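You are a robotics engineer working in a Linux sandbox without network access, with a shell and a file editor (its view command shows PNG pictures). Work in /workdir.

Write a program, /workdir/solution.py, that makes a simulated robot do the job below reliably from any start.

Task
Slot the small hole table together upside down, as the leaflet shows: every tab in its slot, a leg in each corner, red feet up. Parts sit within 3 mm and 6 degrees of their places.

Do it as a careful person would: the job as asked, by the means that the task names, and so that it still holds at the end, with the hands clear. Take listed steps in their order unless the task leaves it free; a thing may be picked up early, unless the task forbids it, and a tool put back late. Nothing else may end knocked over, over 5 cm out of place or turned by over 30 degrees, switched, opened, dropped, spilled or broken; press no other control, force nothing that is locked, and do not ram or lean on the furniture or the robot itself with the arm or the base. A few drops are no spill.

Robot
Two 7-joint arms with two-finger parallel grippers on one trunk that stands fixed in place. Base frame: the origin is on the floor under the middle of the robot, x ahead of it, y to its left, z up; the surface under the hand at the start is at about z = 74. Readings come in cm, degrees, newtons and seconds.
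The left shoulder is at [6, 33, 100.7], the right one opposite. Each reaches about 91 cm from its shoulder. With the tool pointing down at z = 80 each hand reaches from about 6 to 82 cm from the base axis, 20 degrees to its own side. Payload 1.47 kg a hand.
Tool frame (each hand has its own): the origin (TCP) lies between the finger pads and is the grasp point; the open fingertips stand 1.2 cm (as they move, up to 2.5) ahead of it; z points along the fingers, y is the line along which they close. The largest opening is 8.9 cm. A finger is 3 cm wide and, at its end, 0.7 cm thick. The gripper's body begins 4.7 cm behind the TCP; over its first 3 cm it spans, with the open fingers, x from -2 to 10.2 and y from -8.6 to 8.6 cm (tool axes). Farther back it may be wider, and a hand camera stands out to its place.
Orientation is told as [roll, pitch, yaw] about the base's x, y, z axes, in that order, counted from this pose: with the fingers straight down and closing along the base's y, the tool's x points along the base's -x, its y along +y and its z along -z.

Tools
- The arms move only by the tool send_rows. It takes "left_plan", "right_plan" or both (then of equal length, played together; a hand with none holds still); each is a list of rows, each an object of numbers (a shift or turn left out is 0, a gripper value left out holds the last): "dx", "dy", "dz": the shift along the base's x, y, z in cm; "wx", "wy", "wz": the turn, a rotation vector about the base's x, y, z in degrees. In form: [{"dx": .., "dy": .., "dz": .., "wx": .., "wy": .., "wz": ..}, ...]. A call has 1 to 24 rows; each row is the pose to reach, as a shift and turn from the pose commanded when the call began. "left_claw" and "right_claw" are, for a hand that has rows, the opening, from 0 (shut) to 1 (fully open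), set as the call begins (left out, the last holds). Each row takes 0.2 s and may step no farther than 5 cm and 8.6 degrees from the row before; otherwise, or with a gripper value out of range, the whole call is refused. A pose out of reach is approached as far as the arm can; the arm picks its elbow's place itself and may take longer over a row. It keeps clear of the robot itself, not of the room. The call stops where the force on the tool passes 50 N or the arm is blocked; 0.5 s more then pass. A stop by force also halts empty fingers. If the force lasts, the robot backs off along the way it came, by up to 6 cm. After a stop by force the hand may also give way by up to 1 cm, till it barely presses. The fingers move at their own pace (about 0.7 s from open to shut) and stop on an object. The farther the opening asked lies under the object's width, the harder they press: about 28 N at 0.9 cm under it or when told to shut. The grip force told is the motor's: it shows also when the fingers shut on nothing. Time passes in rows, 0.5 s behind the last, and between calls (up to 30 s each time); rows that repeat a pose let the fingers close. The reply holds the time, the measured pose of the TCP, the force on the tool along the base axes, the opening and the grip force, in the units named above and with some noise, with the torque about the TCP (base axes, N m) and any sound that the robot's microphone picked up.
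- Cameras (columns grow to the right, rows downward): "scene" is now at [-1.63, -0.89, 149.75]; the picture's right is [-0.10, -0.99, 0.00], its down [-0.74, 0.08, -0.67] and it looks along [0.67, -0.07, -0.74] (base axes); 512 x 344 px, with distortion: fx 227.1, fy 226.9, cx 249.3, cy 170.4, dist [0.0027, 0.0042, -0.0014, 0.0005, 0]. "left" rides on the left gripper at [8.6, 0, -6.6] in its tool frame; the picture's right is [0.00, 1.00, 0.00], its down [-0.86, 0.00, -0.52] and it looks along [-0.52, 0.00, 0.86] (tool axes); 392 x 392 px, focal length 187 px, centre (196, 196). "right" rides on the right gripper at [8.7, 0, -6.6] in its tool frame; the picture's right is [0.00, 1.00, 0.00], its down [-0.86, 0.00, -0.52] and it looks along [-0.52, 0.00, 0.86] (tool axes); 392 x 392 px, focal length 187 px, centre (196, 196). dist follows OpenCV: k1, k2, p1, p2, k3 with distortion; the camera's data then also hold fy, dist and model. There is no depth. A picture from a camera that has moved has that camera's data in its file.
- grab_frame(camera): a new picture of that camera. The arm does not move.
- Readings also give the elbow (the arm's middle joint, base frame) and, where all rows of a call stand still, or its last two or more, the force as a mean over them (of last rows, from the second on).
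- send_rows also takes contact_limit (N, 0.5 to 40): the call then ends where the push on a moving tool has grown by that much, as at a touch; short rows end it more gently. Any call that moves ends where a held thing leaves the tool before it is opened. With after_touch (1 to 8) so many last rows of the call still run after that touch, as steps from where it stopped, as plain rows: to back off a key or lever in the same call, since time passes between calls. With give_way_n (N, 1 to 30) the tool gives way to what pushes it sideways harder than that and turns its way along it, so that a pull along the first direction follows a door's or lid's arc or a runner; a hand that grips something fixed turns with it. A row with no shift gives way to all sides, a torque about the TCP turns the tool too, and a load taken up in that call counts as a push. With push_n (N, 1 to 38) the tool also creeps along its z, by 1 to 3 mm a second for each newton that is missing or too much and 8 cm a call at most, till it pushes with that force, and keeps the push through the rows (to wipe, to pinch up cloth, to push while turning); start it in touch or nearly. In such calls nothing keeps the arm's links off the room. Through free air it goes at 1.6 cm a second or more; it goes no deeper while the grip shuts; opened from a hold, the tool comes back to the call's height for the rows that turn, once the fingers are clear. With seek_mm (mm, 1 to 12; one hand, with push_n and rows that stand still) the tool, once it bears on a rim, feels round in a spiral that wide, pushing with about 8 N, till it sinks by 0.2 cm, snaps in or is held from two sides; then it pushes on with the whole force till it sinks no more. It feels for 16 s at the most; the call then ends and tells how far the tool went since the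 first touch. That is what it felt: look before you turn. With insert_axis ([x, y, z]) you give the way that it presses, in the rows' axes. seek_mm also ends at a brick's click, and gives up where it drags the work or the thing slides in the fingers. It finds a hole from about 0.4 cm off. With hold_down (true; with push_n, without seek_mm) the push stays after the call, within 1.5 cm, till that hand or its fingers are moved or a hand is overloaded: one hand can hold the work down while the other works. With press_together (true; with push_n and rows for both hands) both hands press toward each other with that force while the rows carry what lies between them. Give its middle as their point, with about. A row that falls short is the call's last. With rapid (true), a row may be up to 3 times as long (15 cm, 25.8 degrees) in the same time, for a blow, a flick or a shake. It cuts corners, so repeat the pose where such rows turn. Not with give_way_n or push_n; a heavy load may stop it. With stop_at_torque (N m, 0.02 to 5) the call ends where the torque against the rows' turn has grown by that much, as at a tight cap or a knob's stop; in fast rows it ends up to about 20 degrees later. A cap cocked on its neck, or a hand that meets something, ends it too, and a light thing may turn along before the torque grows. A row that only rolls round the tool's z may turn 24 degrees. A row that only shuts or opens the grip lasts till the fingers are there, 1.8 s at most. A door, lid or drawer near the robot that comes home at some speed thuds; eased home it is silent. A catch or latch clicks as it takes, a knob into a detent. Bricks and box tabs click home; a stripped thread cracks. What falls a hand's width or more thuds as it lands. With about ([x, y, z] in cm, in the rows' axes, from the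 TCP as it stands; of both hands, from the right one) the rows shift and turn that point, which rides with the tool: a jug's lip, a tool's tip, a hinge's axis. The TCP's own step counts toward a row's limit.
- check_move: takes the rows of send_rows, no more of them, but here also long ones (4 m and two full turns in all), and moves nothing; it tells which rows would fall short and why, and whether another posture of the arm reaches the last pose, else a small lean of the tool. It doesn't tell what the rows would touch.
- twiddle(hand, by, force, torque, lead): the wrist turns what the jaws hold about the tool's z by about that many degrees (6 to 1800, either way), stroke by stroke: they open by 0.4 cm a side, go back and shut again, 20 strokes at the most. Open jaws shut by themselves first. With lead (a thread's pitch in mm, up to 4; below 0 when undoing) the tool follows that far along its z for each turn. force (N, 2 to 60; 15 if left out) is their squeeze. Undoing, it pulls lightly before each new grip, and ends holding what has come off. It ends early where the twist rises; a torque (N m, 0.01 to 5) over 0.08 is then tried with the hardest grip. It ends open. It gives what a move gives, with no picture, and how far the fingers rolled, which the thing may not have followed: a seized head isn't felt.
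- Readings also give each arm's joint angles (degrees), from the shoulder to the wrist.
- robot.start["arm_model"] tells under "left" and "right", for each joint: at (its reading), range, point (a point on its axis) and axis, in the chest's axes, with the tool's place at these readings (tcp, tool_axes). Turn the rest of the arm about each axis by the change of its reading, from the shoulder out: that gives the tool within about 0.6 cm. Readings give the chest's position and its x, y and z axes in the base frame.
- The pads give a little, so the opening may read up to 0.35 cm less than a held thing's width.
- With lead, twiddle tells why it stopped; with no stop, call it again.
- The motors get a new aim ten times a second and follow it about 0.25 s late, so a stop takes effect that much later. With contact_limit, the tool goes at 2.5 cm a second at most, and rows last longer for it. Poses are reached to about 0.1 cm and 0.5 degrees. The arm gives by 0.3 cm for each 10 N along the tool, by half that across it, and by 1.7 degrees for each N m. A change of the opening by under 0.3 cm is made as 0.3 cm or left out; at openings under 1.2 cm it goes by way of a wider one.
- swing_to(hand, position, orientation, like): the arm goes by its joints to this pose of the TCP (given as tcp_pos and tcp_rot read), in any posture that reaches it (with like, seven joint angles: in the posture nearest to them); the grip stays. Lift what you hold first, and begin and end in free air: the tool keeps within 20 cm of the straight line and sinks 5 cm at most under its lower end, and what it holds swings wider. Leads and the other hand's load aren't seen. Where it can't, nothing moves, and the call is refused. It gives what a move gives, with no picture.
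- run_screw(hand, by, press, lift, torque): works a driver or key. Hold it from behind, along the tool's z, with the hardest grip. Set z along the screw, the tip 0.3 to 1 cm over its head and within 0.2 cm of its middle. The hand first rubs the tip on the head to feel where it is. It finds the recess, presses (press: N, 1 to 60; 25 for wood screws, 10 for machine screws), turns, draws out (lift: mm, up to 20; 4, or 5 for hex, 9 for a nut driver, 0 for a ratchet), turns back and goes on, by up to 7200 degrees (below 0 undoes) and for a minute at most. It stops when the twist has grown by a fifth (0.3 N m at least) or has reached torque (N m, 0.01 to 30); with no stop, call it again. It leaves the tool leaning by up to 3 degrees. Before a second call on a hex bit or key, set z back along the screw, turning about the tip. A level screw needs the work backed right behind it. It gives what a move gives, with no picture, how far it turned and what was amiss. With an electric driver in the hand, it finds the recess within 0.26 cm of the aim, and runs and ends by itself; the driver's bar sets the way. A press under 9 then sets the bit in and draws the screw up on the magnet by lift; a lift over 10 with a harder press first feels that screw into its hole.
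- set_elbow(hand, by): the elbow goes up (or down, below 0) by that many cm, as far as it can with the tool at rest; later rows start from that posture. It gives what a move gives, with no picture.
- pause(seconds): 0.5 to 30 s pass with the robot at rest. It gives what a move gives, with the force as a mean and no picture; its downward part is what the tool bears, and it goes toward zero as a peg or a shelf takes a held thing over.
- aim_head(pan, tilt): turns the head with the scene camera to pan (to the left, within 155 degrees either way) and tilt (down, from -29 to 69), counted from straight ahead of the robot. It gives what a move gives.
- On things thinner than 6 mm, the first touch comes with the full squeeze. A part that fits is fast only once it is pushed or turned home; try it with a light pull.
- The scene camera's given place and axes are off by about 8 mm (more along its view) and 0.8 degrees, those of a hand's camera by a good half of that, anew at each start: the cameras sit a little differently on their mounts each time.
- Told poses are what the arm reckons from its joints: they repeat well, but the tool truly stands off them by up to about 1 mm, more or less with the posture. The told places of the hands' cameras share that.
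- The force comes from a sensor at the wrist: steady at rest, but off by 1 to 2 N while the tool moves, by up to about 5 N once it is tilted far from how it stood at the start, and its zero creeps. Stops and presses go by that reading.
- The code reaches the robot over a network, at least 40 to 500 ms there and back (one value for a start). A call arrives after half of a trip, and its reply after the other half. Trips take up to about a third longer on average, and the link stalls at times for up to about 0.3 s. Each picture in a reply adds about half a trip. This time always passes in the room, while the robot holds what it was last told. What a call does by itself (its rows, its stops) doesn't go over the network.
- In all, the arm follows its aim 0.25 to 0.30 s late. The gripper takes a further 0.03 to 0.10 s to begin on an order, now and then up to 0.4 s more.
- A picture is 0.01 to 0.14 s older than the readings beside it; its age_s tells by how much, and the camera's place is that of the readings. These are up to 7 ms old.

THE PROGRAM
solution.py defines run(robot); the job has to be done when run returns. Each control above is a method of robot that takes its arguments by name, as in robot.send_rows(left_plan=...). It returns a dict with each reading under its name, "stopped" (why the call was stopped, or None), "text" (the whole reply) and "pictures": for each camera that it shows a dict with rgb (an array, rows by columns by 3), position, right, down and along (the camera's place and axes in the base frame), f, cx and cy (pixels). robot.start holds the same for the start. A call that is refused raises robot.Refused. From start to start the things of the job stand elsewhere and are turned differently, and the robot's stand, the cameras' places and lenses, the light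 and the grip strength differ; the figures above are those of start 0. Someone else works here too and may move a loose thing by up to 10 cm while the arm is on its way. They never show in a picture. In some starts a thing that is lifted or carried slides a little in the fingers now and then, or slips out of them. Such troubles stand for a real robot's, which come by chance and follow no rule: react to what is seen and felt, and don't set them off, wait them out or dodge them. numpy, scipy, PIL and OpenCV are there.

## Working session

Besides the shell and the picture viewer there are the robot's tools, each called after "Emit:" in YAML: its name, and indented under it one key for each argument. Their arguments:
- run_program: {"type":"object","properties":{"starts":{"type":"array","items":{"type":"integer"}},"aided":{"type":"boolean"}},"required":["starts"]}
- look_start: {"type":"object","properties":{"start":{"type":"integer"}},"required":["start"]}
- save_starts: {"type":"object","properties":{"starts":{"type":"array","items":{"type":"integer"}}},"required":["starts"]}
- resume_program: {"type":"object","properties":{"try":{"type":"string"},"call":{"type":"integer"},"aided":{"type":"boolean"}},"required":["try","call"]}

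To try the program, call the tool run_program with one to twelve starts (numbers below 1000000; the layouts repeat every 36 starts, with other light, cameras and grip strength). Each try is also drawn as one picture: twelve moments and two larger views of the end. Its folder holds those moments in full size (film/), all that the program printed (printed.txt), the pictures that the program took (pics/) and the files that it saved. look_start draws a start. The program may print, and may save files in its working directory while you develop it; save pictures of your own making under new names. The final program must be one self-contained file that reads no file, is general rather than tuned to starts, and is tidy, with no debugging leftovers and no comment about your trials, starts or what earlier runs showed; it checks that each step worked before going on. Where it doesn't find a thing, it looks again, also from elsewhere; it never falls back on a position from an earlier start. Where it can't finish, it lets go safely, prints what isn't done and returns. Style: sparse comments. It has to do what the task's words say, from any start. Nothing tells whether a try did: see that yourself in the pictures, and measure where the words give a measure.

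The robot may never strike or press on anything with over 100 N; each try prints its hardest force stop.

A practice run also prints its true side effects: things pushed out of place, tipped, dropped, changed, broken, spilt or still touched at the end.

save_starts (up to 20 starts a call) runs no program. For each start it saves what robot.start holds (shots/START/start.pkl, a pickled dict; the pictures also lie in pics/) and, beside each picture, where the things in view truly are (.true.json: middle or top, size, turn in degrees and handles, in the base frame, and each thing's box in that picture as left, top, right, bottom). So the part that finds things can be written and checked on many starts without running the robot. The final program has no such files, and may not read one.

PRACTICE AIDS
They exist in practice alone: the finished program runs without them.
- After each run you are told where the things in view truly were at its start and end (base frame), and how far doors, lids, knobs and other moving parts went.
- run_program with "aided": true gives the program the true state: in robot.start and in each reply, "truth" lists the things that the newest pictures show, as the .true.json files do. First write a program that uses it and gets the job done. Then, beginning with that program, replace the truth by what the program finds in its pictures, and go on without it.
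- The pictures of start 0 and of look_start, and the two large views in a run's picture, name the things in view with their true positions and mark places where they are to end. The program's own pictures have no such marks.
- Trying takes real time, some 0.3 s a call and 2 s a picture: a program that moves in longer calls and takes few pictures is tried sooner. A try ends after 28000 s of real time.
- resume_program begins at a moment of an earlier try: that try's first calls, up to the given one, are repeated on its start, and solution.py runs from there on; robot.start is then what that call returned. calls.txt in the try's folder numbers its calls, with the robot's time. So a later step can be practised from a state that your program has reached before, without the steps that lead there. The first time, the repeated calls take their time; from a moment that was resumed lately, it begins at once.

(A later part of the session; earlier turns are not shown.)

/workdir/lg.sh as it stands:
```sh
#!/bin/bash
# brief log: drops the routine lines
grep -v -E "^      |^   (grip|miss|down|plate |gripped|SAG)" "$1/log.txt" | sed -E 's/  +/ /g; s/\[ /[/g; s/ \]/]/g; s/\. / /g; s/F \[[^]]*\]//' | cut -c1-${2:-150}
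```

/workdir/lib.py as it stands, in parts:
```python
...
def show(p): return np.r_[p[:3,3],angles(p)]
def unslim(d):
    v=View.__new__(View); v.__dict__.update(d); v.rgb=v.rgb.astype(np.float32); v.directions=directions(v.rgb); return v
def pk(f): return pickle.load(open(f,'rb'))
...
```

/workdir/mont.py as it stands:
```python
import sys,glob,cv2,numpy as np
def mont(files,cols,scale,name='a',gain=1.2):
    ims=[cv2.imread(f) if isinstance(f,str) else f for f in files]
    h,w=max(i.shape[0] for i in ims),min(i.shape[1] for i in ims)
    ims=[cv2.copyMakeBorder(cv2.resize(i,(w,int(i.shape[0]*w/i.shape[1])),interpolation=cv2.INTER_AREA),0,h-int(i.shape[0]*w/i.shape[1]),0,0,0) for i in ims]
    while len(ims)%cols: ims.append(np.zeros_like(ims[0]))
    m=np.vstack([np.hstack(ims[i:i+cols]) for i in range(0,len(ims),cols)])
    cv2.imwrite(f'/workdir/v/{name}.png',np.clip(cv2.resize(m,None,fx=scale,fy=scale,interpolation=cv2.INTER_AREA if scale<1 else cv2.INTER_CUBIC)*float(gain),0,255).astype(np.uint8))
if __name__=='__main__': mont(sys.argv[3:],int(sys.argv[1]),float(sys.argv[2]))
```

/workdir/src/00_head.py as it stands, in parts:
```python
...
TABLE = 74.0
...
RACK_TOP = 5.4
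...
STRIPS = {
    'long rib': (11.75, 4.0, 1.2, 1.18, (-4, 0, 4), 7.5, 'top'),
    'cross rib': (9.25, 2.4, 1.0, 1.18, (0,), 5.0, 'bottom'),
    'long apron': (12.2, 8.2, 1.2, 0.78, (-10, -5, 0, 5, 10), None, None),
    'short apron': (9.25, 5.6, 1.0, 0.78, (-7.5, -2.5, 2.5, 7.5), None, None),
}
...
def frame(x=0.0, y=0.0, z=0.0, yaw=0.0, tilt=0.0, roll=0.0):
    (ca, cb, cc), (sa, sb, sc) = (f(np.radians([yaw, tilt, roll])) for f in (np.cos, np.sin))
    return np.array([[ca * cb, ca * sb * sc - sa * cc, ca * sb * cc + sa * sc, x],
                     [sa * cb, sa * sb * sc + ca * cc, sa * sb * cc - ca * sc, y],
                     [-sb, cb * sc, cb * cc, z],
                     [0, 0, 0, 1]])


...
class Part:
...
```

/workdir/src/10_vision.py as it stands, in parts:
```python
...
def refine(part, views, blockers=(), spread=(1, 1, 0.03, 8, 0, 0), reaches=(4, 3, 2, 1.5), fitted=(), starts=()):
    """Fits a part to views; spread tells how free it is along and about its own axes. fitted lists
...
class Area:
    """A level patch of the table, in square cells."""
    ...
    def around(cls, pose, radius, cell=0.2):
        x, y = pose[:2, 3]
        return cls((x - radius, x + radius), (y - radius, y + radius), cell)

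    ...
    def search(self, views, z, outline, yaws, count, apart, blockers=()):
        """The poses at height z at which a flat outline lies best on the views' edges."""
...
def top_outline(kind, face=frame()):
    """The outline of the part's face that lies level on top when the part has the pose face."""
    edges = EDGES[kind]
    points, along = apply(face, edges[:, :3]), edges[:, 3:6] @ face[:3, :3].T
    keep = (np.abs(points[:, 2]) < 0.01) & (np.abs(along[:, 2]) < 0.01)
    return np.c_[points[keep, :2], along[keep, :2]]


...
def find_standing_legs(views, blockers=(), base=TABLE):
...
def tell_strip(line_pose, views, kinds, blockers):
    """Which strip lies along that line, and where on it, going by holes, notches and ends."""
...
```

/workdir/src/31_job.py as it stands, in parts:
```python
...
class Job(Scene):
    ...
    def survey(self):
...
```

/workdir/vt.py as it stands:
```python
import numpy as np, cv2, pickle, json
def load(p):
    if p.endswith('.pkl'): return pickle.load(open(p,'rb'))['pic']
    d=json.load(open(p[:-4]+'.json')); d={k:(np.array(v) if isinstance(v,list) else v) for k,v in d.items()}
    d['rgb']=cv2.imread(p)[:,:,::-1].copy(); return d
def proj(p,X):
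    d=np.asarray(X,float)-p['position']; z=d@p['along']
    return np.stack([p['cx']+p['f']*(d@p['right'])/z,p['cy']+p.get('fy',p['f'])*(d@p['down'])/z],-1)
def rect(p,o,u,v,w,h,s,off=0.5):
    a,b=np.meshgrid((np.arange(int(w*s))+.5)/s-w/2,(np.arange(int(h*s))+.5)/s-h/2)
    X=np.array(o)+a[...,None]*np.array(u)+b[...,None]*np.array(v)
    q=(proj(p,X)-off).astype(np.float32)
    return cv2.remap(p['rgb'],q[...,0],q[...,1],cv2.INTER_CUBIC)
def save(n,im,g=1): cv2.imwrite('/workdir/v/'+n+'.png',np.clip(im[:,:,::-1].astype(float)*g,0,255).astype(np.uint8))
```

```bash
cd /workdir && cat src/11_stray.py; ./lg.sh runs/030_start98 150 | grep -v -E "seen \[|review|check|miss \[|grip \[|plate \[|== call|CHECK.*True 0.[5-9].* 0$|FITTED" | tail -40
```

```text
def clues(view, known, on_table):
    """What a view shows beyond the known parts, in four layers: two for the directions of edges,
    one for grey where table should be (below 0 for wood), and one for red."""
    size = view.rgb.shape[1::-1]
    grid = np.stack(np.meshgrid(*(np.arange(1, n, 2) - 0.5 for n in size)), -1)
    ground = view.on_level(grid.reshape(-1, 2), TABLE + 0.05)
    boxes = [part.box for part in known]

    def enlarged(mask, margin):
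        mask = cv2.resize(mask.reshape(grid.shape[:2]).astype(np.uint8), size)
        return cv2.erode(mask, np.ones((margin, margin)))

    free = enlarged(~hidden(view.pose[:3, 3], ground, view.blockers), 7)
    open_ground = enlarged(~hidden(view.pose[:3, 3], ground, boxes), 3)
    table = enlarged(on_table(ground), 3) * free
    shade = np.log(cv2.GaussianBlur(view.rgb, (0, 0), 0.8) + 15)
    warmth = shade[..., 0] - shade[..., 2]
    wood = np.percentile(warmth[table * open_ground > 0], 60) if (table * open_ground).any() else 0.5
    red = is_red(view)
    grey = np.clip((wood - 0.25 - warmth) / 0.1, -1, 1) * ~red
    edges = table * cv2.dilate((grey >= 0).astype(np.uint8), np.ones((5, 5)))
    for part in known:
        lines = EDGES[part.kind][view.shows(apply(part.pose, EDGES[part.kind][:, :3]), boxes)]
        ends = [view.project(apply(part.pose, lines[:, :3] + side * lines[:, 3:6])) for side in (-0.3, 0.3)]
        cv2.polylines(edges, np.rint(np.stack(ends, 1)).astype(np.int32), False, 0, 3)
    edges = edges * directions(200 * shade)
    layers = edges.real, edges.imag, np.where(grey > 0, open_ground * table, free) * grey, red * open_ground
    return np.dstack(layers).astype(np.float32)


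def surface(kind):
    """Points on a part's grey body and on its red foot."""
    if kind == 'leg':
        body = list(itertools.product((-1.4, 1.4), (-1.4, 1.4), np.arange(-10.4, -1, 1.1)))
        return np.array(body), np.c_[circle(0, 0, 1.2, count=8)[:, :2], np.full(8, -0.2)]
    end, _, _, radius, holes, *_ = STRIPS[kind]
    body = [(x, 0, z) for x in np.linspace(0.4 - end, end - 0.4, int(1.4 * end)) for z in (-0.4, -2.25, -4.1)
            if z != -2.25 or np.abs(np.subtract(holes, x)).min() > radius + 0.3]
    return np.array(body), np.zeros((0, 3))


class Stray:
    """Looks for a part that may lie anyhow: random guesses at its pose climb toward the clues."""

    def __init__(self, kind, views, known, on_table):
        self.kind, self.views = kind, views
        self.boxes = [part.box for part in known]
        self.clues = [clues(view, known, on_table) for view in views]
        self.rng = np.random.default_rng(0)
        shape = Part(kind, frame()).box
        self.centre, self.half = shape[:3, 3], shape[3, :3]

    def guesses(self, near, radius, count):
        rng = self.rng
        roll = rng.choice([0, 90, -90], count) + rng.uniform(-60, 60, count) * (rng.random(count) < 0.4)
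        tilt = rng.uniform(-45, 45, count) * (rng.random(count) < 0.35) * (self.kind != 'leg')
        turns = Rotation.from_euler('ZYX', np.c_[rng.uniform(0, 360, count), tilt, roll], degrees=True).as_matrix()
        heights = TABLE + rng.choice([0.3, 0.3, 0.3, 1.5, 3, 5.2], count) + np.abs(turns[:, 2]) @ self.half
        return turns, np.c_[near[:2] + rng.uniform(-radius, radius, (count, 2)), heights]

    def scores(self, turns, centres, layers, step):
        edges = EDGES[self.kind]
        edges = edges[(edges[:, 7] < 0.5) | (self.kind == 'leg')][::step]
        body, foot = surface(self.kind)
        points = (np.vstack([edges[:, :3], body, foot]) - self.centre).T.astype(np.float32)
        first, second = len(edges), len(edges) + len(body)
        total = 0
        for view, layer in zip(self.views, layers):
            turn = (view.pose[:3, :3].T @ turns).astype(np.float32)
            x, y, z = (turn @ points + apply(inverse(view.pose), centres)[..., None].astype(np.float32)).swapaxes(0, 1)
            x, y = x / np.maximum(z, 1), y / np.maximum(z, 1)
            (fx, fy), (cx, cy) = view.focal.tolist(), view.centre.tolist()
            shown = cv2.remap(layer, x * fx + cx, y * fy + cy, cv2.INTER_LINEAR)
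            dx, dy, dz = (turn @ edges[:, 3:6].T.astype(np.float32)).swapaxes(0, 1)
            dx, dy = dx - x[:, :first] * dz, dy - y[:, :first] * dz
            fitting = (shown[:, :first, 0] * (dy * dy - dx * dx) - shown[:, :first, 1] * 2 * dx * dy)
            total += (fitting / (dx * dx + dy * dy + 0.05)).mean(1)
            total += shown[:, first:second, 2].mean(1) * 0.5 + shown[:, second:, 3].sum(1) * 0.04
        return total / len(self.views)

    def part(self, turn, centre):
        pose = frame(*centre - turn @ self.centre)
        pose[:3, :3] = turn
        return Part(self.kind, pose)

    def climb(self, turns, centres, layers, step, size):
        rng, half = self.rng, self.half
        score = self.scores(turns, centres, layers, step)
        swing = 35 / np.hypot(np.roll(half, 1), np.roll(half, 2))
        for _ in range(100):
            scale = size * rng.choice([0.3, 1, 2]) * (rng.random((len(turns), 6)) < 0.6)
            change = rng.normal(0, 1, scale.shape) * scale * np.r_[0.3 + half / 15, swing]
            flip = np.diag([1, -1, -1]) if rng.random() < 0.1 else np.eye(3)
            turned = turns @ flip @ Rotation.from_rotvec(change[:, 3:], degrees=True).as_matrix()
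            moved = centres + (turns @ change[:, :3, None])[..., 0]
            moved[:, 2] = np.maximum(moved[:, 2], TABLE - 0.2 + np.abs(turned[:, 2]) @ half)
            new = self.scores(turned, moved, layers, step)
            better = new > score
            turns[better], centres[better], score[better] = turned[better], moved[better], new[better]
        return score

    def candidates(self, near, radius):
        turns, centres = self.guesses(near, radius, 150000)
        for blur, count, step in ((5, 800, 4), (2.5, 250, 2), (1.2, 60, 1)):
            layers = [cv2.GaussianBlur(clue, (0, 0), blur) * np.float32([1 + blur / 2] * 2 + [1, 1]) for clue in self.clues]
            score = np.concatenate([self.scores(turns[i:i + 3000], centres[i:i + 3000], layers, step)
                                    for i in range(0, len(turns), 3000)])
            best = self.distinct(turns, centres, score, count, 0.3 + blur / 4)
            if not best:
                return []
            turns, centres = turns[best], centres[best]
            score = self.climb(turns, centres, layers, step, blur / 5)
        return [self.part(turns[i], centres[i]) for i in self.distinct(turns, centres, score, 8, 0.6)]

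    def distinct(self, turns, centres, score, count, overlap):
        """The best guesses that differ from each other and don't lie inside known parts."""
        order = np.argsort(-score)[:4 * count + 60]
        keys = np.rint(np.c_[centres[order] / 1.5, 3 * turns[order, :, 2]])
        order = order[np.sort(np.unique(keys, axis=0, return_index=True)[1])][:2 * count + 30]
        return [i for i in order if clearance([self.part(turns[i], centres[i]).box], self.boxes) > -overlap][:count]

    def settle(self, part):
        """Fits the part closely: square to the table if it looks so, else at any slant."""
        free = refit(part, self.views, self.boxes, (0.3, 0.3, 0.3, 3, 3, 4))
        if not free.support:
            return free
        free = refine(free, self.views, self.boxes, (0.2, 0.2, 0.2, 2, 2, 3), (2, 1.5))
        up = free.pose[2, :3]
        axis = np.round(up)
        if up @ axis < np.cos(np.radians(10)) or np.abs(axis).sum() != 1:
            return free
        level = frame()
        level[:3, :3] = Rotation.from_rotvec(np.cross(axis, up)).as_matrix()
        level = free.pose @ frame(*self.centre) @ level @ frame(*-self.centre)
        level = refit(Part(part.kind, level), self.views, self.boxes, (0.3, 0.3, 0.3, *3 * np.abs(axis[::-1])))
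        return level if level.support > free.support - 0.04 else free

    def find(self, near, hints=(), radius=14):
        """The likely parts, each with a merit; hints are parts at poses worth a look."""
        found = list(hints) + self.candidates(near, radius)
        if self.kind == 'leg':
            found += [Part('leg', part.pose @ frame(z=-LEG_BODY - 2 * FOOT, roll=180)) for part in found]
        found = [self.settle(part) for part in found]
        layers = [cv2.GaussianBlur(clue, (0, 0), 1.2) * np.float32([1.6, 1.6, 1, 1]) for clue in self.clues]
        for part in found:
            part.score = self.scores(part.pose[None, :3, :3], part.centre[None], layers, 1)[0]
            part.merit = part.score * part.support ** 2
        self.found = found  # dev
        return [part for part in found if part.support > 0.5 and part.count > 70 and part.merit > 0.1]
 UNWIND left [-86.9 26 90.7 85.2 154.1 -94.7 -158.2]
 CHECK long rib False 0.05 -4
 CHECK long rib False 0.05 6
 FOUND None
 FOUND None
 FOUND None
 FOUND None
 FOUND None
 FOUND ('long rib', array([67.17, 32.66, 79.43, -0.03, -0 , 0.]), 0.68, 0.38)
park at [49.41 40.16 85 135 -0 0.]
take leg left [49.3 6.49 84.92 132.41 -0 0.] grasp [0 0 -1.4 0 15 0.] merit 0.0
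park at [47.41 -31.84 85 90 -0 0.]
take leg right [51.86 -9.78 84.95 163.78 -0 0.] grasp [0 0 -1.4 0 15 0.] merit 0.0
take long rib left [67.17 25.84 79.45 179.97 0 -0.07] grasp [0 0 -0.6 0 25 0.] merit 0.0
drag to [61.47 6.14 74.6 94.78]
take long rib left [62.49 5.73 79.1 94.78 -0 0.] grasp [0 0 -0.6 0 25 0.] merit 0.0
 dragged [57.16 6.09 78.53 95 25 -0.6]  T [0.17 -0.15 0.08] w 0.4 
take long rib left [67.17 32.66 79.43 179.97 0 -0.] grasp [0 0 -0.6 0 25 0.] merit 0.0
take cross rib right [67.07 -20.18 79.36 -179.97 0 -0.04] grasp [0 0 -0.6 0 25 0.] merit 0.0
take cross rib right [67.06 -13.37 79.37 -179.95 0 0.04] grasp [0 0 -0.6 0 25 0.] merit 0.0
take long apron left [67.18 22.45 79.47 179.97 -0 -0.08] grasp [0 0 -0.6 0 25 0.] merit 0.0
take long apron left [67.18 29.25 79.44 179.98 -0 0.05] grasp [0 0 -0.6 0 25 0.] merit 0.0
take short apron right [67.07 -16.77 79.37 -179.94 0 0.15] grasp [2 0 -0.6 0 35 0.] merit -1.8
 PLATE SEARCHED [62.2 6.5 74.61 95.42 -0 0.]
park at [85.41 -33.84 85 180 -0 0.]
take leg right [59.62 -31.78 85 156.7 -0 0.] grasp [0 0 -1.4 0 30 0.] merit -1.7
take short apron right [67.06 -23.59 79.35 -179.97 -0 -0.24] grasp [0 0 -0.6 0 25 0.] merit 0.0
take leg left [49.68 -20.72 84.93 122.17 -0 0.] grasp [0 0 -1.4 0 15 0.] merit 0.0
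 CHECK leg True 0.45 0
take leg left [49.41 40.16 85 135 -0 0.] grasp [0 0 -1.4 0 15 0.] merit 0.0
take leg right [47.41 -31.84 85 90 -0 0.] grasp [0 0 -1.4 0 15 0.] merit 0.0
take leg right [85.41 -33.84 85 180 -0 0.] grasp [0 0 -1.4 0 30 0.] merit -1.7
 PLATE SEARCHED [62.24 6.5 74.61 95.45 -0 0.]
 PLATE SEARCHED [62.31 6.52 74.63 95.24 -0 0.]
 CHECK long apron True 0.59 -9
STRAIGHTEN long apron 10
 PLATE SEARCHED [62.28 6.45 74.73 95.21 -0 0.]
 PLATE SEARCHED [62.34 6.5 74.68 95.35 -0 0.]
 PLATE SEARCHED [62.32 6.48 74.66 95.32 -0 0.]
DONE
```

```bash
cd /workdir && head -8 runs/030_start98/log.txt | cut -c1-700; grep -E "^   plate|SEARCHED|FITTED" runs/030_start98/log.txt | awk '{ if ($1=="plate") printf "%s/%s ", $(NF-1), $NF; else printf "[%s] ", $1 }'; echo; cat src/10_vision.py
```

```text
mount [ 0.09 -0.52 -0.46 -0.5   0.51 -0.1 ] [67.48  6.16 74.66 94.82 -0.    0.  ] 0.8048780487804879 6
mount [ 0.02 -0.2  -0.69 -0.09  0.12  0.03] [67.41  6.16 74.62 94.9  -0.    0.  ] 0.7969723953695459 6
long rib [67.12 25.82 79.38  0.02] 0.74 cross rib [ 67.07 -20.19  79.4    0.  ] 0.83 cross rib [ 67.08 -13.4   79.4   -0.04] 0.80 long apron [67.08 22.41 79.38  0.02] 0.79 long apron [67.12 29.23 79.39  0.03] 0.71 short apron [ 67.06 -23.59  79.4    0.03] 0.80 short apron [ 67.07 -16.79  79.4   -0.02] 0.70 leg [49.28  6.52 84.96 41.15] 0.80 leg [ 59.62 -31.78  85.    66.7 ] 0.78 leg [51.8  -9.79 84.98 74.14] 0.77 leg [ 49.67 -20.71  84.98  31.84] 0.73 missing ['long rib']
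   plate [67.5   6.16 74.67 94.81] 0.81 1487
   CHECK long rib False 0.04 11
   CHECK long rib False 0.05 16
   review long rib [ 0.06 -0.03  0.01 -0.11 -0.    0.05] 0.89 496
   review cross rib [ 0.05  0.02 -0.01 -0.03 -0.    0.23] 0.85 388
0.81/1487 0.85/1431 0.79/1491 0.81/1304 0.83/1376 0.78/1388 0.82/1066 0.8/1375 0.8/1108 0.84/284 0.9/276 [FITTED] 0.79/374 0.86/337 0.82/338 0.83/319 [FITTED] 0.72/414 0.81/412 0.78/338 [FITTED] 0.83/457 0.83/451 0.82/378 [FITTED] 0.81/386 0.78/493 0.76/449 [FITTED] 0.75/546 0.78/603 0.79/482 [FITTED] 0.75/642 0.7/561 0.64/439 [PLATE] [FITTED] 0.71/692 0.73/502 0.71/414 [FITTED] 0.71/462 0.72/672 0.71/662 [FITTED] 0.73/689 0.77/700 0.72/645 [FITTED] 0.71/825 0.65/626 0.67/670 [FITTED] 0.65/593 0.71/394 0.63/379 [PLATE] [FITTED] 0.67/480 0.59/3151 [PLATE] 0.54/392 [PLATE] 0.65/3437 [PLATE] 0.65/3431 [PLATE] 

# ---------------------------------------------------------------- vision

def directions(picture):
    """Edge directions as complex numbers of twice their normal's angle, from 0 (faint) to 1 in size."""
    slope = cv2.Sobel(picture, -1, 1, 0) + 1j * cv2.Sobel(picture, -1, 0, 1)
    return (slope ** 2).sum(2) / ((np.abs(slope) ** 2).sum(2) + 70 ** 2)


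class View:
    """A picture with its camera. mount holds that camera's offset from its told place."""

    def __init__(self, picture, mount=None, blockers=()):
        self.rgb = np.asarray(picture['rgb'], np.float32)
        self.directions = directions(self.rgb)
        self.told = np.eye(4)
        axes = np.column_stack([picture[key] for key in ('right', 'down', 'along')])
        self.told[:3] = np.c_[Rotation.from_matrix(axes).as_matrix(), picture['position']]
        self.focal = np.array([picture['f'], picture.get('fy', picture['f'])])
        self.centre = np.array([picture['cx'], picture['cy']]) - 0.5
        self.radial = np.asarray(picture.get('dist', (0, 0)))[:2]
        self.mount = np.zeros(6) if mount is None else mount
        self.blockers = list(blockers)

    @property
    def pose(self):
        return self.told @ frame(*self.mount)

    def pixels(self, points):
        """Where points of the camera's frame fall in the picture."""
        flat = points[..., :2] / np.maximum(points[..., 2:], 0.1)
        square = np.minimum((flat ** 2).sum(-1, keepdims=True), 4)
        return flat * (1 + square * (self.radial[0] + square * self.radial[1])) * self.focal + self.centre

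    def project(self, points):
        return self.pixels(apply(inverse(self.pose), points))

    def on_level(self, pixel, z):
        pose = self.pose
        ray = (pixel - self.centre) / self.focal @ pose[:3, :2].T + pose[:3, 2]
        return pose[:3, 3] + ray * (z - pose[2, 3]) / np.minimum(ray[..., 2:], -1e-3)

    def shows(self, points, blockers=()):
        pixels = self.project(points)
        seen = ((pixels > 3) & (pixels < np.array(self.rgb.shape[1::-1]) - 4)).all(1)
        seen[seen] = ~hidden(self.pose[:3, 3], points[seen], self.blockers + list(blockers))
        return seen

    def colours(self, pixels):
        rows = np.clip(pixels, -9, 999).astype(np.float32).reshape(len(pixels), -1, 2)
        found = cv2.remap(self.rgb, rows, None, cv2.INTER_CUBIC, borderMode=cv2.BORDER_REPLICATE)
        return found.reshape(pixels.shape[:-1] + (3,))


class Sight:
    """The edges of a part that one view shows."""

    def __init__(self, view, part, blockers=()):
        edges = EDGES[part.kind]
        self.view = view
        to_camera = inverse(view.pose) @ part.pose
        sight = inverse(to_camera)[:3, 3] - edges[:, :3]
        face, wall = ((sight * edges[:, i:i + 3]).sum(1) > 0 for i in (6, 9))
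        self.edges = edges
        pixels, normals = self.normals(to_camera)
        below = view.pixels(apply(to_camera, edges[:, :3] - edges[:, 6:9] * edges[:, 12:13]))
        width = np.abs(((below - pixels) * normals).sum(1))
        keep = edges[np.arange(len(edges)), 13 + face + 2 * wall] > 0
        # A wall that is only a pixel wide blurs into its edge.
        keep &= ~(wall & (width > 0.3) & (width < 1.5))
        # Seen edge on, a strip shows only its top.
        if part.kind in STRIPS:
            keep &= (np.abs(sight[:, 1]) > 0.06 * np.linalg.norm(sight, axis=1)) | (edges[:, 2] > -0.01)
        self.edges = edges[keep & view.shows(apply(part.pose, edges[:, :3]), blockers)]

    def normals(self, to_camera):
        pixels = self.view.pixels(apply(to_camera, self.edges[:, :3]))
        along = self.view.pixels(apply(to_camera, self.edges[:, :3] + 0.01 * self.edges[:, 3:6])) - pixels
        along /= np.linalg.norm(along, axis=1, keepdims=True) + 1e-12
        return pixels, along[:, ::-1] * [1, -1]

    def likeness(self, to_camera):
        """For each edge, from -1 to 1, how well the picture shows it right where it is expected."""
        pixels, normals = self.normals(to_camera)
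        shown = map_coordinates(self.view.directions, pixels.T[::-1], order=1)
        return (shown * (normals @ [1, -1j]) ** 2).real

    def locate(self, to_camera, reach):
        """Finds each edge within reach pixels of where it is expected."""
        self.found = np.zeros(len(self.edges), bool)
        self.pixels, self.across = self.normals(to_camera)
        if not len(self.edges):
            return
        steps = np.arange(-reach - 1, reach + 1.01, 0.25)
        grid = (self.pixels[:, None, None] + steps[:, None, None] * self.across[:, None, None]
                + np.array([[-1], [0], [1]]) * (self.across[:, ::-1] * [1, -1])[:, None, None])
        # Blur is even on both sides of an edge only in linear light.
        light = np.maximum(self.view.colours(grid).mean(2), 1) ** 2.2
        profile = light / (2.2 * light.mean((1, 2), keepdims=True) ** (1.2 / 2.2))
        slope, steps = np.linalg.norm(profile[:, 4:] - profile[:, :-4], axis=2), steps[2:-2]
        before, here, after = slope[:, :-2], slope[:, 1:-1], slope[:, 2:]
        merit = here * (here >= before) * (here > after) * np.exp(-(steps[1:-1] / reach) ** 2)
        best = np.arange(len(merit)), merit.argmax(1)
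        bend = np.minimum(before[best] - 2 * here[best] + after[best], -1e-6)
        offset = steps[1:-1][best[1]] + 0.125 * (before[best] - after[best]) / bend
        self.found = merit[best] > 8
        self.pixels = self.pixels + offset[:, None] * self.across

    def misses(self, to_camera):
        expected = self.view.pixels(apply(to_camera, self.edges[self.found, :3]))
        return ((self.pixels[self.found] - expected) * self.across[self.found]).sum(1)


def fit(sights, transforms, spread, reaches=(4, 3, 2, 1.5), located=False):
    """Finds the small offsets x, about spread in size, at which the part-to-camera transforms(x)
    lay the sights on their pictures. Returns x, and the share and count of edges that agree."""
    spread = np.asarray(spread, float)
    x = np.zeros(len(spread))

    def misses(offsets):
        return np.concatenate([s.misses(t) for s, t in zip(sights, transforms(offsets * spread))])

    for reach in reaches:
        if not located:
            for sight, transform in zip(sights, transforms(x * spread)):
                sight.locate(transform, reach)
        miss = misses(x)
        slopes = np.column_stack([(misses(x + d) - miss) / 0.01 for d in 0.01 * np.eye(len(x))])
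        change = np.zeros(len(x))
        for _ in range(6):
            weight = 4 / (1 + ((miss + slopes @ change) / (0.2 * reach)) ** 2)
            weighted = slopes.T * weight
            change = -np.linalg.solve(weighted @ slopes + np.eye(len(x)), weighted @ miss + x)
        x += change
    for sight, transform in zip(sights, transforms(x * spread)):
        sight.count = int((np.abs(sight.misses(transform)) < 0.6).sum())
    count = sum(sight.count for sight in sights)
    return x * spread, count / max(1, sum(len(sight.edges) for sight in sights)), count


def refine(part, views, blockers=(), spread=(1, 1, 0.03, 8, 0, 0), reaches=(4, 3, 2, 1.5), fitted=(), starts=()):
    """Fits a part to views; spread tells how free it is along and about its own axes. fitted lists
    the parts that ride on it, and starts further offsets to begin from."""
    places = [frame()] + [seat.pose for seat in fitted]
    group = [part] + [seat.on(part.pose) for seat in fitted]
    boxes = [member.box for member in group]
    sights = [Sight(view, member, list(blockers) + boxes[:i] + boxes[i + 1:])
              for view in views for i, member in enumerate(group)]
    best = None
    for start in (frame(), *starts):
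        to_cameras = [inverse(view.pose) @ part.pose @ start for view in views]
        x, support, count = fit(sights, lambda x: [to_camera @ frame(*x) @ place for to_camera in to_cameras
                                                   for place in places], spread, reaches)
        if best is None or count > 1.1 * best.count:
            best = Part(part.kind, part.pose @ start @ frame(*x))
            best.support, best.count, best.sights = support, count, sights
            best.counts = [sight.count for sight in sights]
    return best


def leaning(roll):
    return frame(z=-STRIP_BODY, roll=roll) @ frame(z=STRIP_BODY)


def refit(part, views, blockers, spread):
    """Fits a part from several starts, since neighbouring edges are easily taken for each other."""
    starts = [frame(y=0.35), frame(y=-0.35)]
    if part.kind == 'leg':
        starts += [frame(0.35), frame(-0.35)]
    else:
        starts += [leaning(roll) for roll in (8, -8) if spread[5]]
        starts += [frame(x) for x in (0.7, -0.7, 1.4, -1.4, 2.1, -2.1) if spread[0] > 0.3]
    seen = refine(part, views, blockers, spread, starts=starts)
    seen.support *= not lacks_foot(seen, views, blockers)
    return seen


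def presence(part, views, blockers):
    """How well the views show a part in its place, from -1 to 1, and by what angle it leans there.
    None if they show too little of that place."""
    sights = [Sight(view, part, blockers) for view in views]
    if sum(len(sight.edges) for sight in sights) < 30:
        return None

    def likeness(offset):
        return np.concatenate([s.likeness(inverse(s.view.pose) @ part.pose @ offset) for s in sights]).mean()

    best, lean = max((likeness(leaning(roll)), roll) for roll in ([0] if part.kind == 'leg' else range(-16, 17)))
    raised = max(likeness(frame(z=z, tilt=tilt)) for z, tilt in ((0.5, 0), (0.3, 2), (0.3, -2)))
    return best * (raised < best + 0.05 and not lacks_foot(part, views, blockers)), lean


class Area:
    """A level patch of the table, in square cells."""

    def __init__(self, xs, ys, cell=0.2):
        self.cell = cell
        self.points = np.stack(np.meshgrid(np.arange(*xs, cell), np.arange(*ys, cell)), -1)

    @classmethod
    def around(cls, pose, radius, cell=0.2):
        x, y = pose[:2, 3]
        return cls((x - radius, x + radius), (y - radius, y + radius), cell)

    def picture(self, view, z, blockers=()):
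        """The view as seen from straight above at height z, and which cells it shows."""
        points = np.dstack([self.points, np.full(self.points.shape[:2], z)])
        coarse = points[::3, ::3]
        seen = view.shows(coarse.reshape(-1, 3), blockers).reshape(coarse.shape[:2]).astype(np.uint8)
        seen = cv2.resize(seen, points.shape[1::-1], interpolation=cv2.INTER_NEAREST)
        return view.colours(view.project(points)), cv2.erode(seen, np.ones((5, 5))) > 0

    def directions(self, views, z, blockers=()):
        total, count = 0, 0
        for view in views:
            picture, seen = self.picture(view, z, blockers)
            total = total + seen * directions(picture)
            count = count + seen
        return total / np.maximum(count, 1)

    def search(self, views, z, outline, yaws, count, apart, blockers=()):
        """The poses at height z at which a flat outline lies best on the views' edges."""
        size = self.points.shape[:2]
        pad = int(np.abs(outline[:, :2]).max() * 1.5 / self.cell)
        shape = [fft.next_fast_len(n + pad) for n in size]
        spectrum = fft.fft2(self.directions(views, z, blockers).astype(np.complex64), shape)
        best, best_yaw = np.full(size, -1.0), np.zeros(size)
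        for yaw in yaws:
            spin = np.exp(1j * np.radians(yaw))
            at = -(outline[:, :2] @ [1, 1j]) * spin / self.cell
            stamp = np.zeros(shape, np.complex64)
            np.add.at(stamp, (np.rint(at.imag).astype(int), np.rint(at.real).astype(int)),
                      -np.conj((outline[:, 2:] @ [1, 1j]) * spin) ** 2 / len(outline))
            score = fft.ifft2(spectrum * fft.fft2(stamp)).real[:size[0], :size[1]]
            best_yaw[score > best] = yaw
            best = np.maximum(best, score)
        found = []
        for _ in range(count):
            cell = np.unravel_index(best.argmax(), size)
            pose = frame(*self.points[cell], z, best_yaw[cell])
            found.append((pose, best[cell]))
            local = np.abs((self.points - pose[:2, 3]) @ pose[:2, :2])
            best[(local < apart).all(2)] = -1
        return found

    def bare_table(self, views, blockers):
        """For each cell, how far it lies from anything that is neither table nor among the blockers."""
        votes = np.zeros(self.points.shape[:2])
        for view in views:
            picture, seen = self.picture(view, TABLE, [grown(b, 0.6) for b in blockers])
            # Seen at a slant, a table's side would pass for its top.
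            seen &= np.linalg.norm(self.points - view.pose[:2, 3], axis=2) < 0.75 * (view.pose[2, 3] - TABLE)
            shade = np.log(cv2.GaussianBlur(picture, (0, 0), 0.7).clip(0) + 8)
            tint = shade - shade[..., 1:2] * (1, 0, 1)
            warm = seen & (tint[..., 0] - tint[..., 2] > 0.3)
            if warm.sum() > 100:
                wood = (np.abs(tint - np.median(tint[warm], 0)) < (0.12, 0.7, 0.2)).all(2)
                votes += seen * np.where(wood, 1.1, -1)
        bare = votes > 0
        for b in blockers:
            gap = (np.abs((self.points - b[:2, 3]) @ b[:2, :3]) - b[3, :3]).max(2)
            bare |= (gap < 1.5) | (gap < 4) & (votes == 0)
        return cv2.distanceTransform(np.pad(bare, 1).astype(np.uint8), cv2.DIST_L2, 5)[1:-1, 1:-1] * self.cell

    def value(self, cells, points):
        index = (np.atleast_2d(points)[:, :2] - self.points[0, 0]) / self.cell
        return map_coordinates(cells, index.T[::-1], order=1)


def top_outline(kind, face=frame()):
    """The outline of the part's face that lies level on top when the part has the pose face."""
    edges = EDGES[kind]
    points, along = apply(face, edges[:, :3]), edges[:, 3:6] @ face[:3, :3].T
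    keep = (np.abs(points[:, 2]) < 0.01) & (np.abs(along[:, 2]) < 0.01)
    return np.c_[points[keep, :2], along[keep, :2]]


def find_plate(views, area, blockers=(), spread=(1, 1, 0.03, 8, 0, 0), fitted=(), yaws=range(0, 180, 2)):
    """The plate, with the parts fitted in it, or None."""
    guesses = [pose for pose, _ in area.search(views, PLATE_TOP, top_outline('plate'), yaws, 4, 2, blockers)]
    tops = [top_outline(seat.kind, shifted(seat.pose, z=-STRIP_BODY)) for seat in fitted if seat.kind != 'leg']
    if len(tops) > 2:
        found = area.search(views, PLATE_TOP + STRIP_BODY, np.vstack(tops), yaws, 4, 2, blockers)
        guesses += [shifted(pose, z=-STRIP_BODY) for pose, _ in found]
    fits = [Part('plate', pose) for pose in guesses]
    for _ in range(2):
        fits = [refine(plate, views, blockers, spread, fitted=fitted) for plate in fits]
    best = max(fits, key=lambda plate: plate.count)
    return best if best.support > (0.52 if fitted else 0.6) and best.count > 60 else None


def calibrate(plates):
    """From one hand's separate fits of the resting plate: its camera's mount, and the plate."""
    sights = [plate.sights[0] for plate in plates]
    start = frame(*plates[0].pose[:2, 3], PLATE_TOP, heading(plates[0].pose))
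    starts = [start @ frame(yaw=180 * round((heading(plate.pose) - heading(start)) / 180)) for plate in plates]

    def transforms(x):
        return [inverse(sight.view.told @ frame(*x[:6])) @ shifted(pose, *x[6:9] + sag) @ frame(yaw=x[9])
                for sight, pose, sag in zip(sights, starts, x[10:].reshape(-1, 3))]

    spread = [1, 1, 1, 1, 1, 1, 3, 3, 0.1, 3] + [0.03] * 3 * len(sights)
    x, support, _ = fit(sights, transforms, spread, (100, 10, 3, 1.5, 1.5), located=True)
    return x[:6], Part('plate', shifted(start, *x[6:9]) @ frame(yaw=x[9])), support


def is_red(view):
    red, green, blue = cv2.split(cv2.GaussianBlur(view.rgb, (0, 0), 0.8))
    return (red - np.maximum(green, blue)) > 0.28 * (red + green + blue + 30)


def lacks_foot(part, views, blockers):
    """Whether the part is a leg and the views show no red where its foot should be."""
    if part.kind != 'leg':
        return False
    points = apply(part.pose, np.c_[circle(0, 0, 1.1)[:, :2], np.full(12, -FOOT / 2)])
    blockers = [box(part.pose, (-2.2, 2.2), (-2.2, 2.2), (-FOOT, -FOOT - LEG_BODY)), *blockers]
    red = []
    for view in views:
        column, row = np.rint(view.project(points[view.shows(points, blockers)])).astype(int).T
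        red += list(cv2.dilate(is_red(view).astype(np.uint8), np.ones((3, 3)))[row, column])
    return len(red) > 5 and np.mean(red) < 0.3


def red_spots(view):
    """The middles and areas, in pixels, of the picture's red patches."""
    _, _, stats, middles = cv2.connectedComponentsWithStats(is_red(view).astype(np.uint8))
    return zip(middles[1:], stats[1:, cv2.CC_STAT_AREA])


def find_standing_legs(views, blockers=(), base=TABLE):
    top, legs = base + LEG_BODY + FOOT, []
    for view in views:
        eye = view.pose
        for middle, area in red_spots(view):
            spot = view.on_level(middle, top - FOOT / 4)
            ray = spot - eye[:3, 3]
            depth = ray @ eye[:3, 2]
            expected = np.pi * (FOOT_RADIUS * view.focal[0]) ** 2 * -ray[2] / depth ** 3
            if not 0.6 < area / expected < 2 or any(np.linalg.norm(leg.pose[:2, 3] - spot[:2]) < 2.5 for leg in legs):
                continue
            fits = [refine(Part('leg', frame(*spot[:2], top, yaw)), views, blockers, (0.5, 0.5, 0.01, 10, 0, 0))
                    for yaw in range(0, 90, 15)]
            best = max(fits, key=lambda leg: leg.count)
            if best.support > 0.45 and best.count > 40:
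                legs.append(best)
    return legs


def tell_strip(line_pose, views, kinds, blockers):
    """Which strip lies along that line, and where on it, going by holes, notches and ends."""
    best = None
    for kind in kinds:
        sights = [Sight(view, Part(kind, line_pose), blockers) for view in views]
        for sight in sights:
            sight.edges = sight.edges[np.abs(sight.edges[:, 3]) < 0.9]
        starts = [inverse(sight.view.pose) @ line_pose for sight in sights]
        for x in np.arange(-4, 4.01, 0.15):
            scores = np.concatenate([s.likeness(start @ frame(x)) for s, start in zip(sights, starts)])
            score = scores.sum() / (len(scores) + 20)
            if best is None or score > best.likeness:
                best = Part(kind, line_pose @ frame(x))
                best.likeness = score
    return best


def find_upright_strips(views, area, top, kinds, count, blockers=()):
    """Strips that stand on edge with their top at that height."""
    found = area.search(views, top, top_outline('short apron'), np.arange(0, 180, 1.5), count, (14, 1.5), blockers)
    lines = [Part('short apron', pose) for pose, score in found if score > 0.4]
    strips = []
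    for strip in lines:
        others = [other.box for other in lines if other is not strip] + list(blockers)
        strip = refine(strip, views, others, (0.01, 0.2, 0.005, 2, 0, 0), (2, 1.5))
        strip = tell_strip(strip.pose, views, kinds, others)
        seen = refine(strip, views, others, (0.2, 0.2, 0.005, 2, 0, 0), (2, 1.5))
        if strip.likeness > 0.25 and sum(count > 40 for count in seen.counts) > 1:
            strips.append(seen)
    return strips
```

```bash
cd /workdir && cat > t19.py <<'E'
from lib import *
from mont import mont
d=pk(sys.argv[1]+'/survey.pkl'); views=[unslim(v) for v in d['views']]
legs=find_standing_legs(views); pl=frame(67.4,6.2,74.6,95)
area=Area.around(pl,45)
found=area.search(views,TABLE+RACK_TOP,top_outline('short apron'),np.arange(0,180,1.5),12,(14,1.5),[l.box for l in legs])
for p,s in found: print(show(p)[:4],round(s,2))
mont([cv2.cvtColor(views[i].rgb.astype(np.uint8),cv2.COLOR_RGB2BGR) for i in (0,5,6,7,8,16)],3,1.1)
E
python3 t19.py runs/030_start98
```

```text
[ 67.  -16.8  79.4   0. ] 0.88
[ 67.2 -13.4  79.4   0. ] 0.85
[ 67.  -20.2  79.4   0. ] 0.85
[64.  29.2 79.4  0. ] 0.85
[64.  22.4 79.4  0. ] 0.85
[69.  25.8 79.4  0. ] 0.82
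[ 67.  -23.6  79.4   0. ] 0.81
[101.  -27.6  79.4 177. ] 0.76
[ 94.6 -35.4  79.4   0. ] 0.74
[ 97.6  46.8  79.4 175.5] 0.73
[65.2 32.6 79.4  0. ] 0.7
[ 80.4 -35.   79.4   0. ] 0.66
```

View /workdir/v/a.png

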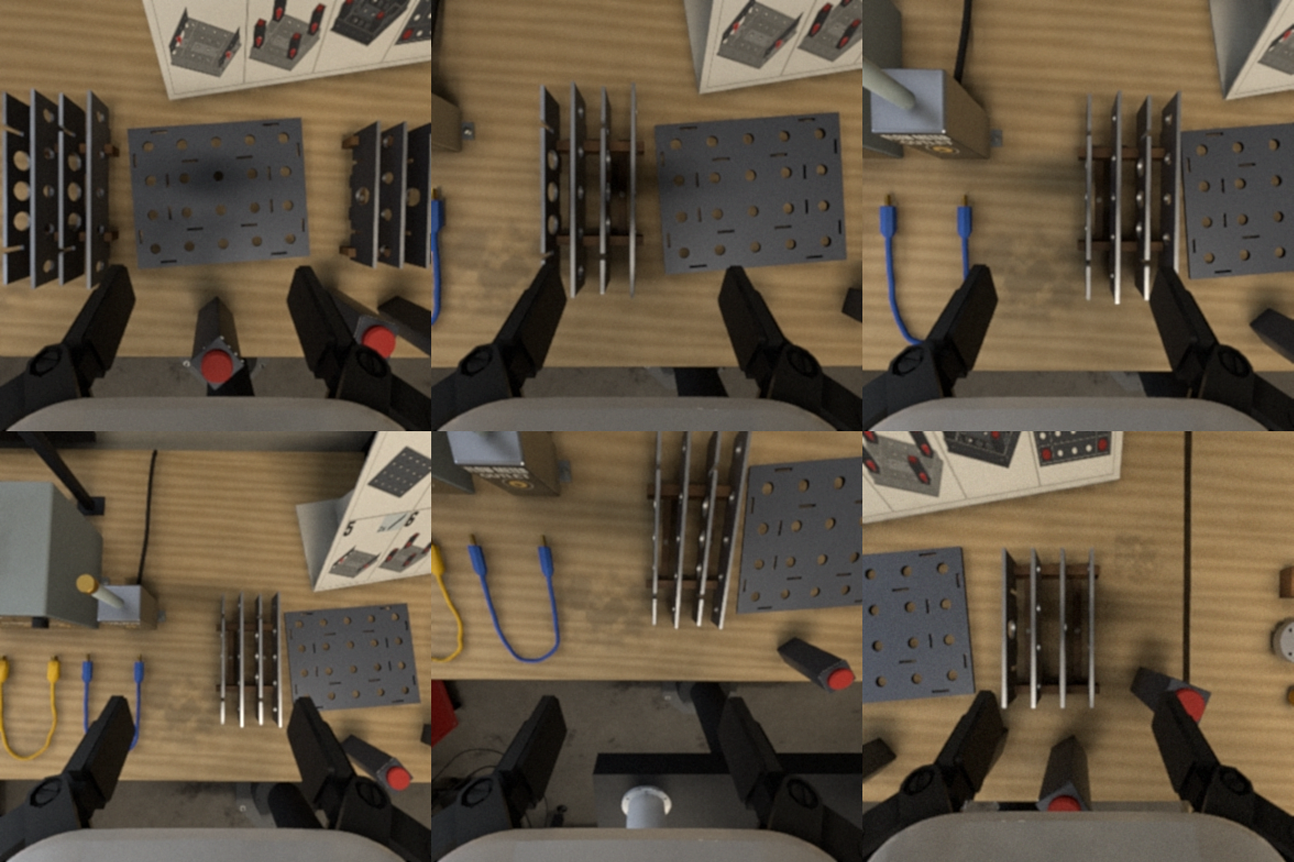

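```bash
cd /workdir && cat >> t19.py <<'E'
blockers=[l.box for l in legs]
lines=[Part('short apron',p) for p,s in found]
for strip in lines:
    others=[o.box for o in lines if o is not strip]+blockers
    s=refine(strip,views,others,(0.01,0.2,0.005,2,0,0),(2,1.5))
    s=tell_strip(s.pose,views,STRIPS,others)
    seen=refine(s,views,others,(0.2,0.2,0.005,2,0,0),(2,1.5))
    print(s.kind,show(seen.pose)[:4],round(s.likeness,2),round(seen.support,2),seen.counts)
E
python3 t19.py runs/030_start98 | tail -12
```

```text
short apron [ 67.07 -16.79  79.4   -0.02] 0.34 0.7 [95, 0, 9, 27, 9, 0, 0, 0, 0, 0, 101, 22, 54, 70, 112, 101, 100, 75, 86, 72]
cross rib [ 67.08 -13.4   79.4   -0.03] 0.41 0.8 [104, 60, 51, 62, 65, 0, 0, 0, 0, 13, 105, 97, 85, 69, 101, 92, 101, 94, 99, 63]
cross rib [ 67.07 -20.19  79.4   -0.  ] 0.43 0.83 [31, 0, 0, 15, 0, 0, 0, 0, 0, 0, 81, 0, 30, 20, 97, 91, 65, 58, 62, 58]
long apron [67.12 29.23 79.39  0.03] 0.36 0.71 [132, 124, 40, 66, 152, 158, 132, 90, 108, 80, 129, 11, 0, 78, 26, 0, 0, 0, 0, 1]
long apron [67.08 22.41 79.38  0.02] 0.33 0.78 [143, 102, 136, 116, 135, 64, 112, 140, 139, 87, 141, 156, 57, 130, 152, 0, 0, 2, 0, 90]
long rib [67.12 25.82 79.38  0.02] 0.42 0.74 [123, 104, 55, 105, 144, 131, 122, 112, 120, 91, 143, 101, 2, 71, 60, 0, 0, 0, 0, 5]
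short apron [ 67.06 -23.59  79.4    0.03] 0.48 0.8 [0, 0, 0, 7, 0, 0, 0, 0, 0, 0, 7, 0, 23, 1, 115, 121, 61, 56, 59, 64]
short apron [100.83 -27.9   79.4  176.79] 0.46 0.33 [0, 0, 0, 0, 0, 0, 0, 0, 0, 0, 0, 0, 0, 0, 0, 2, 3, 52, 0, 0]
long rib [ 95.11 -35.19  79.4    0.16] 0.03 0.21 [0, 0, 0, 0, 0, 0, 0, 0, 0, 0, 0, 0, 0, 0, 0, 0, 6, 35, 0, 0]
long rib [ 97.46  47.05  79.4  177.02] 0.17 0.21 [0, 0, 0, 0, 0, 0, 0, 50, 0, 0, 0, 0, 0, 0, 0, 0, 0, 0, 0, 0]
long rib [67.15 32.63 79.39  0.04] 0.51 0.81 [83, 7, 45, 20, 148, 131, 72, 63, 65, 82, 56, 0, 0, 45, 0, 0, 0, 0, 0, 0]
long apron [ 76.37 -34.85  79.4    0.01] -0.02 0.16 [0, 0, 0, 1, 0, 0, 0, 0, 0, 0, 0, 0, 0, 0, 0, 1, 40, 41, 21, 0]
```

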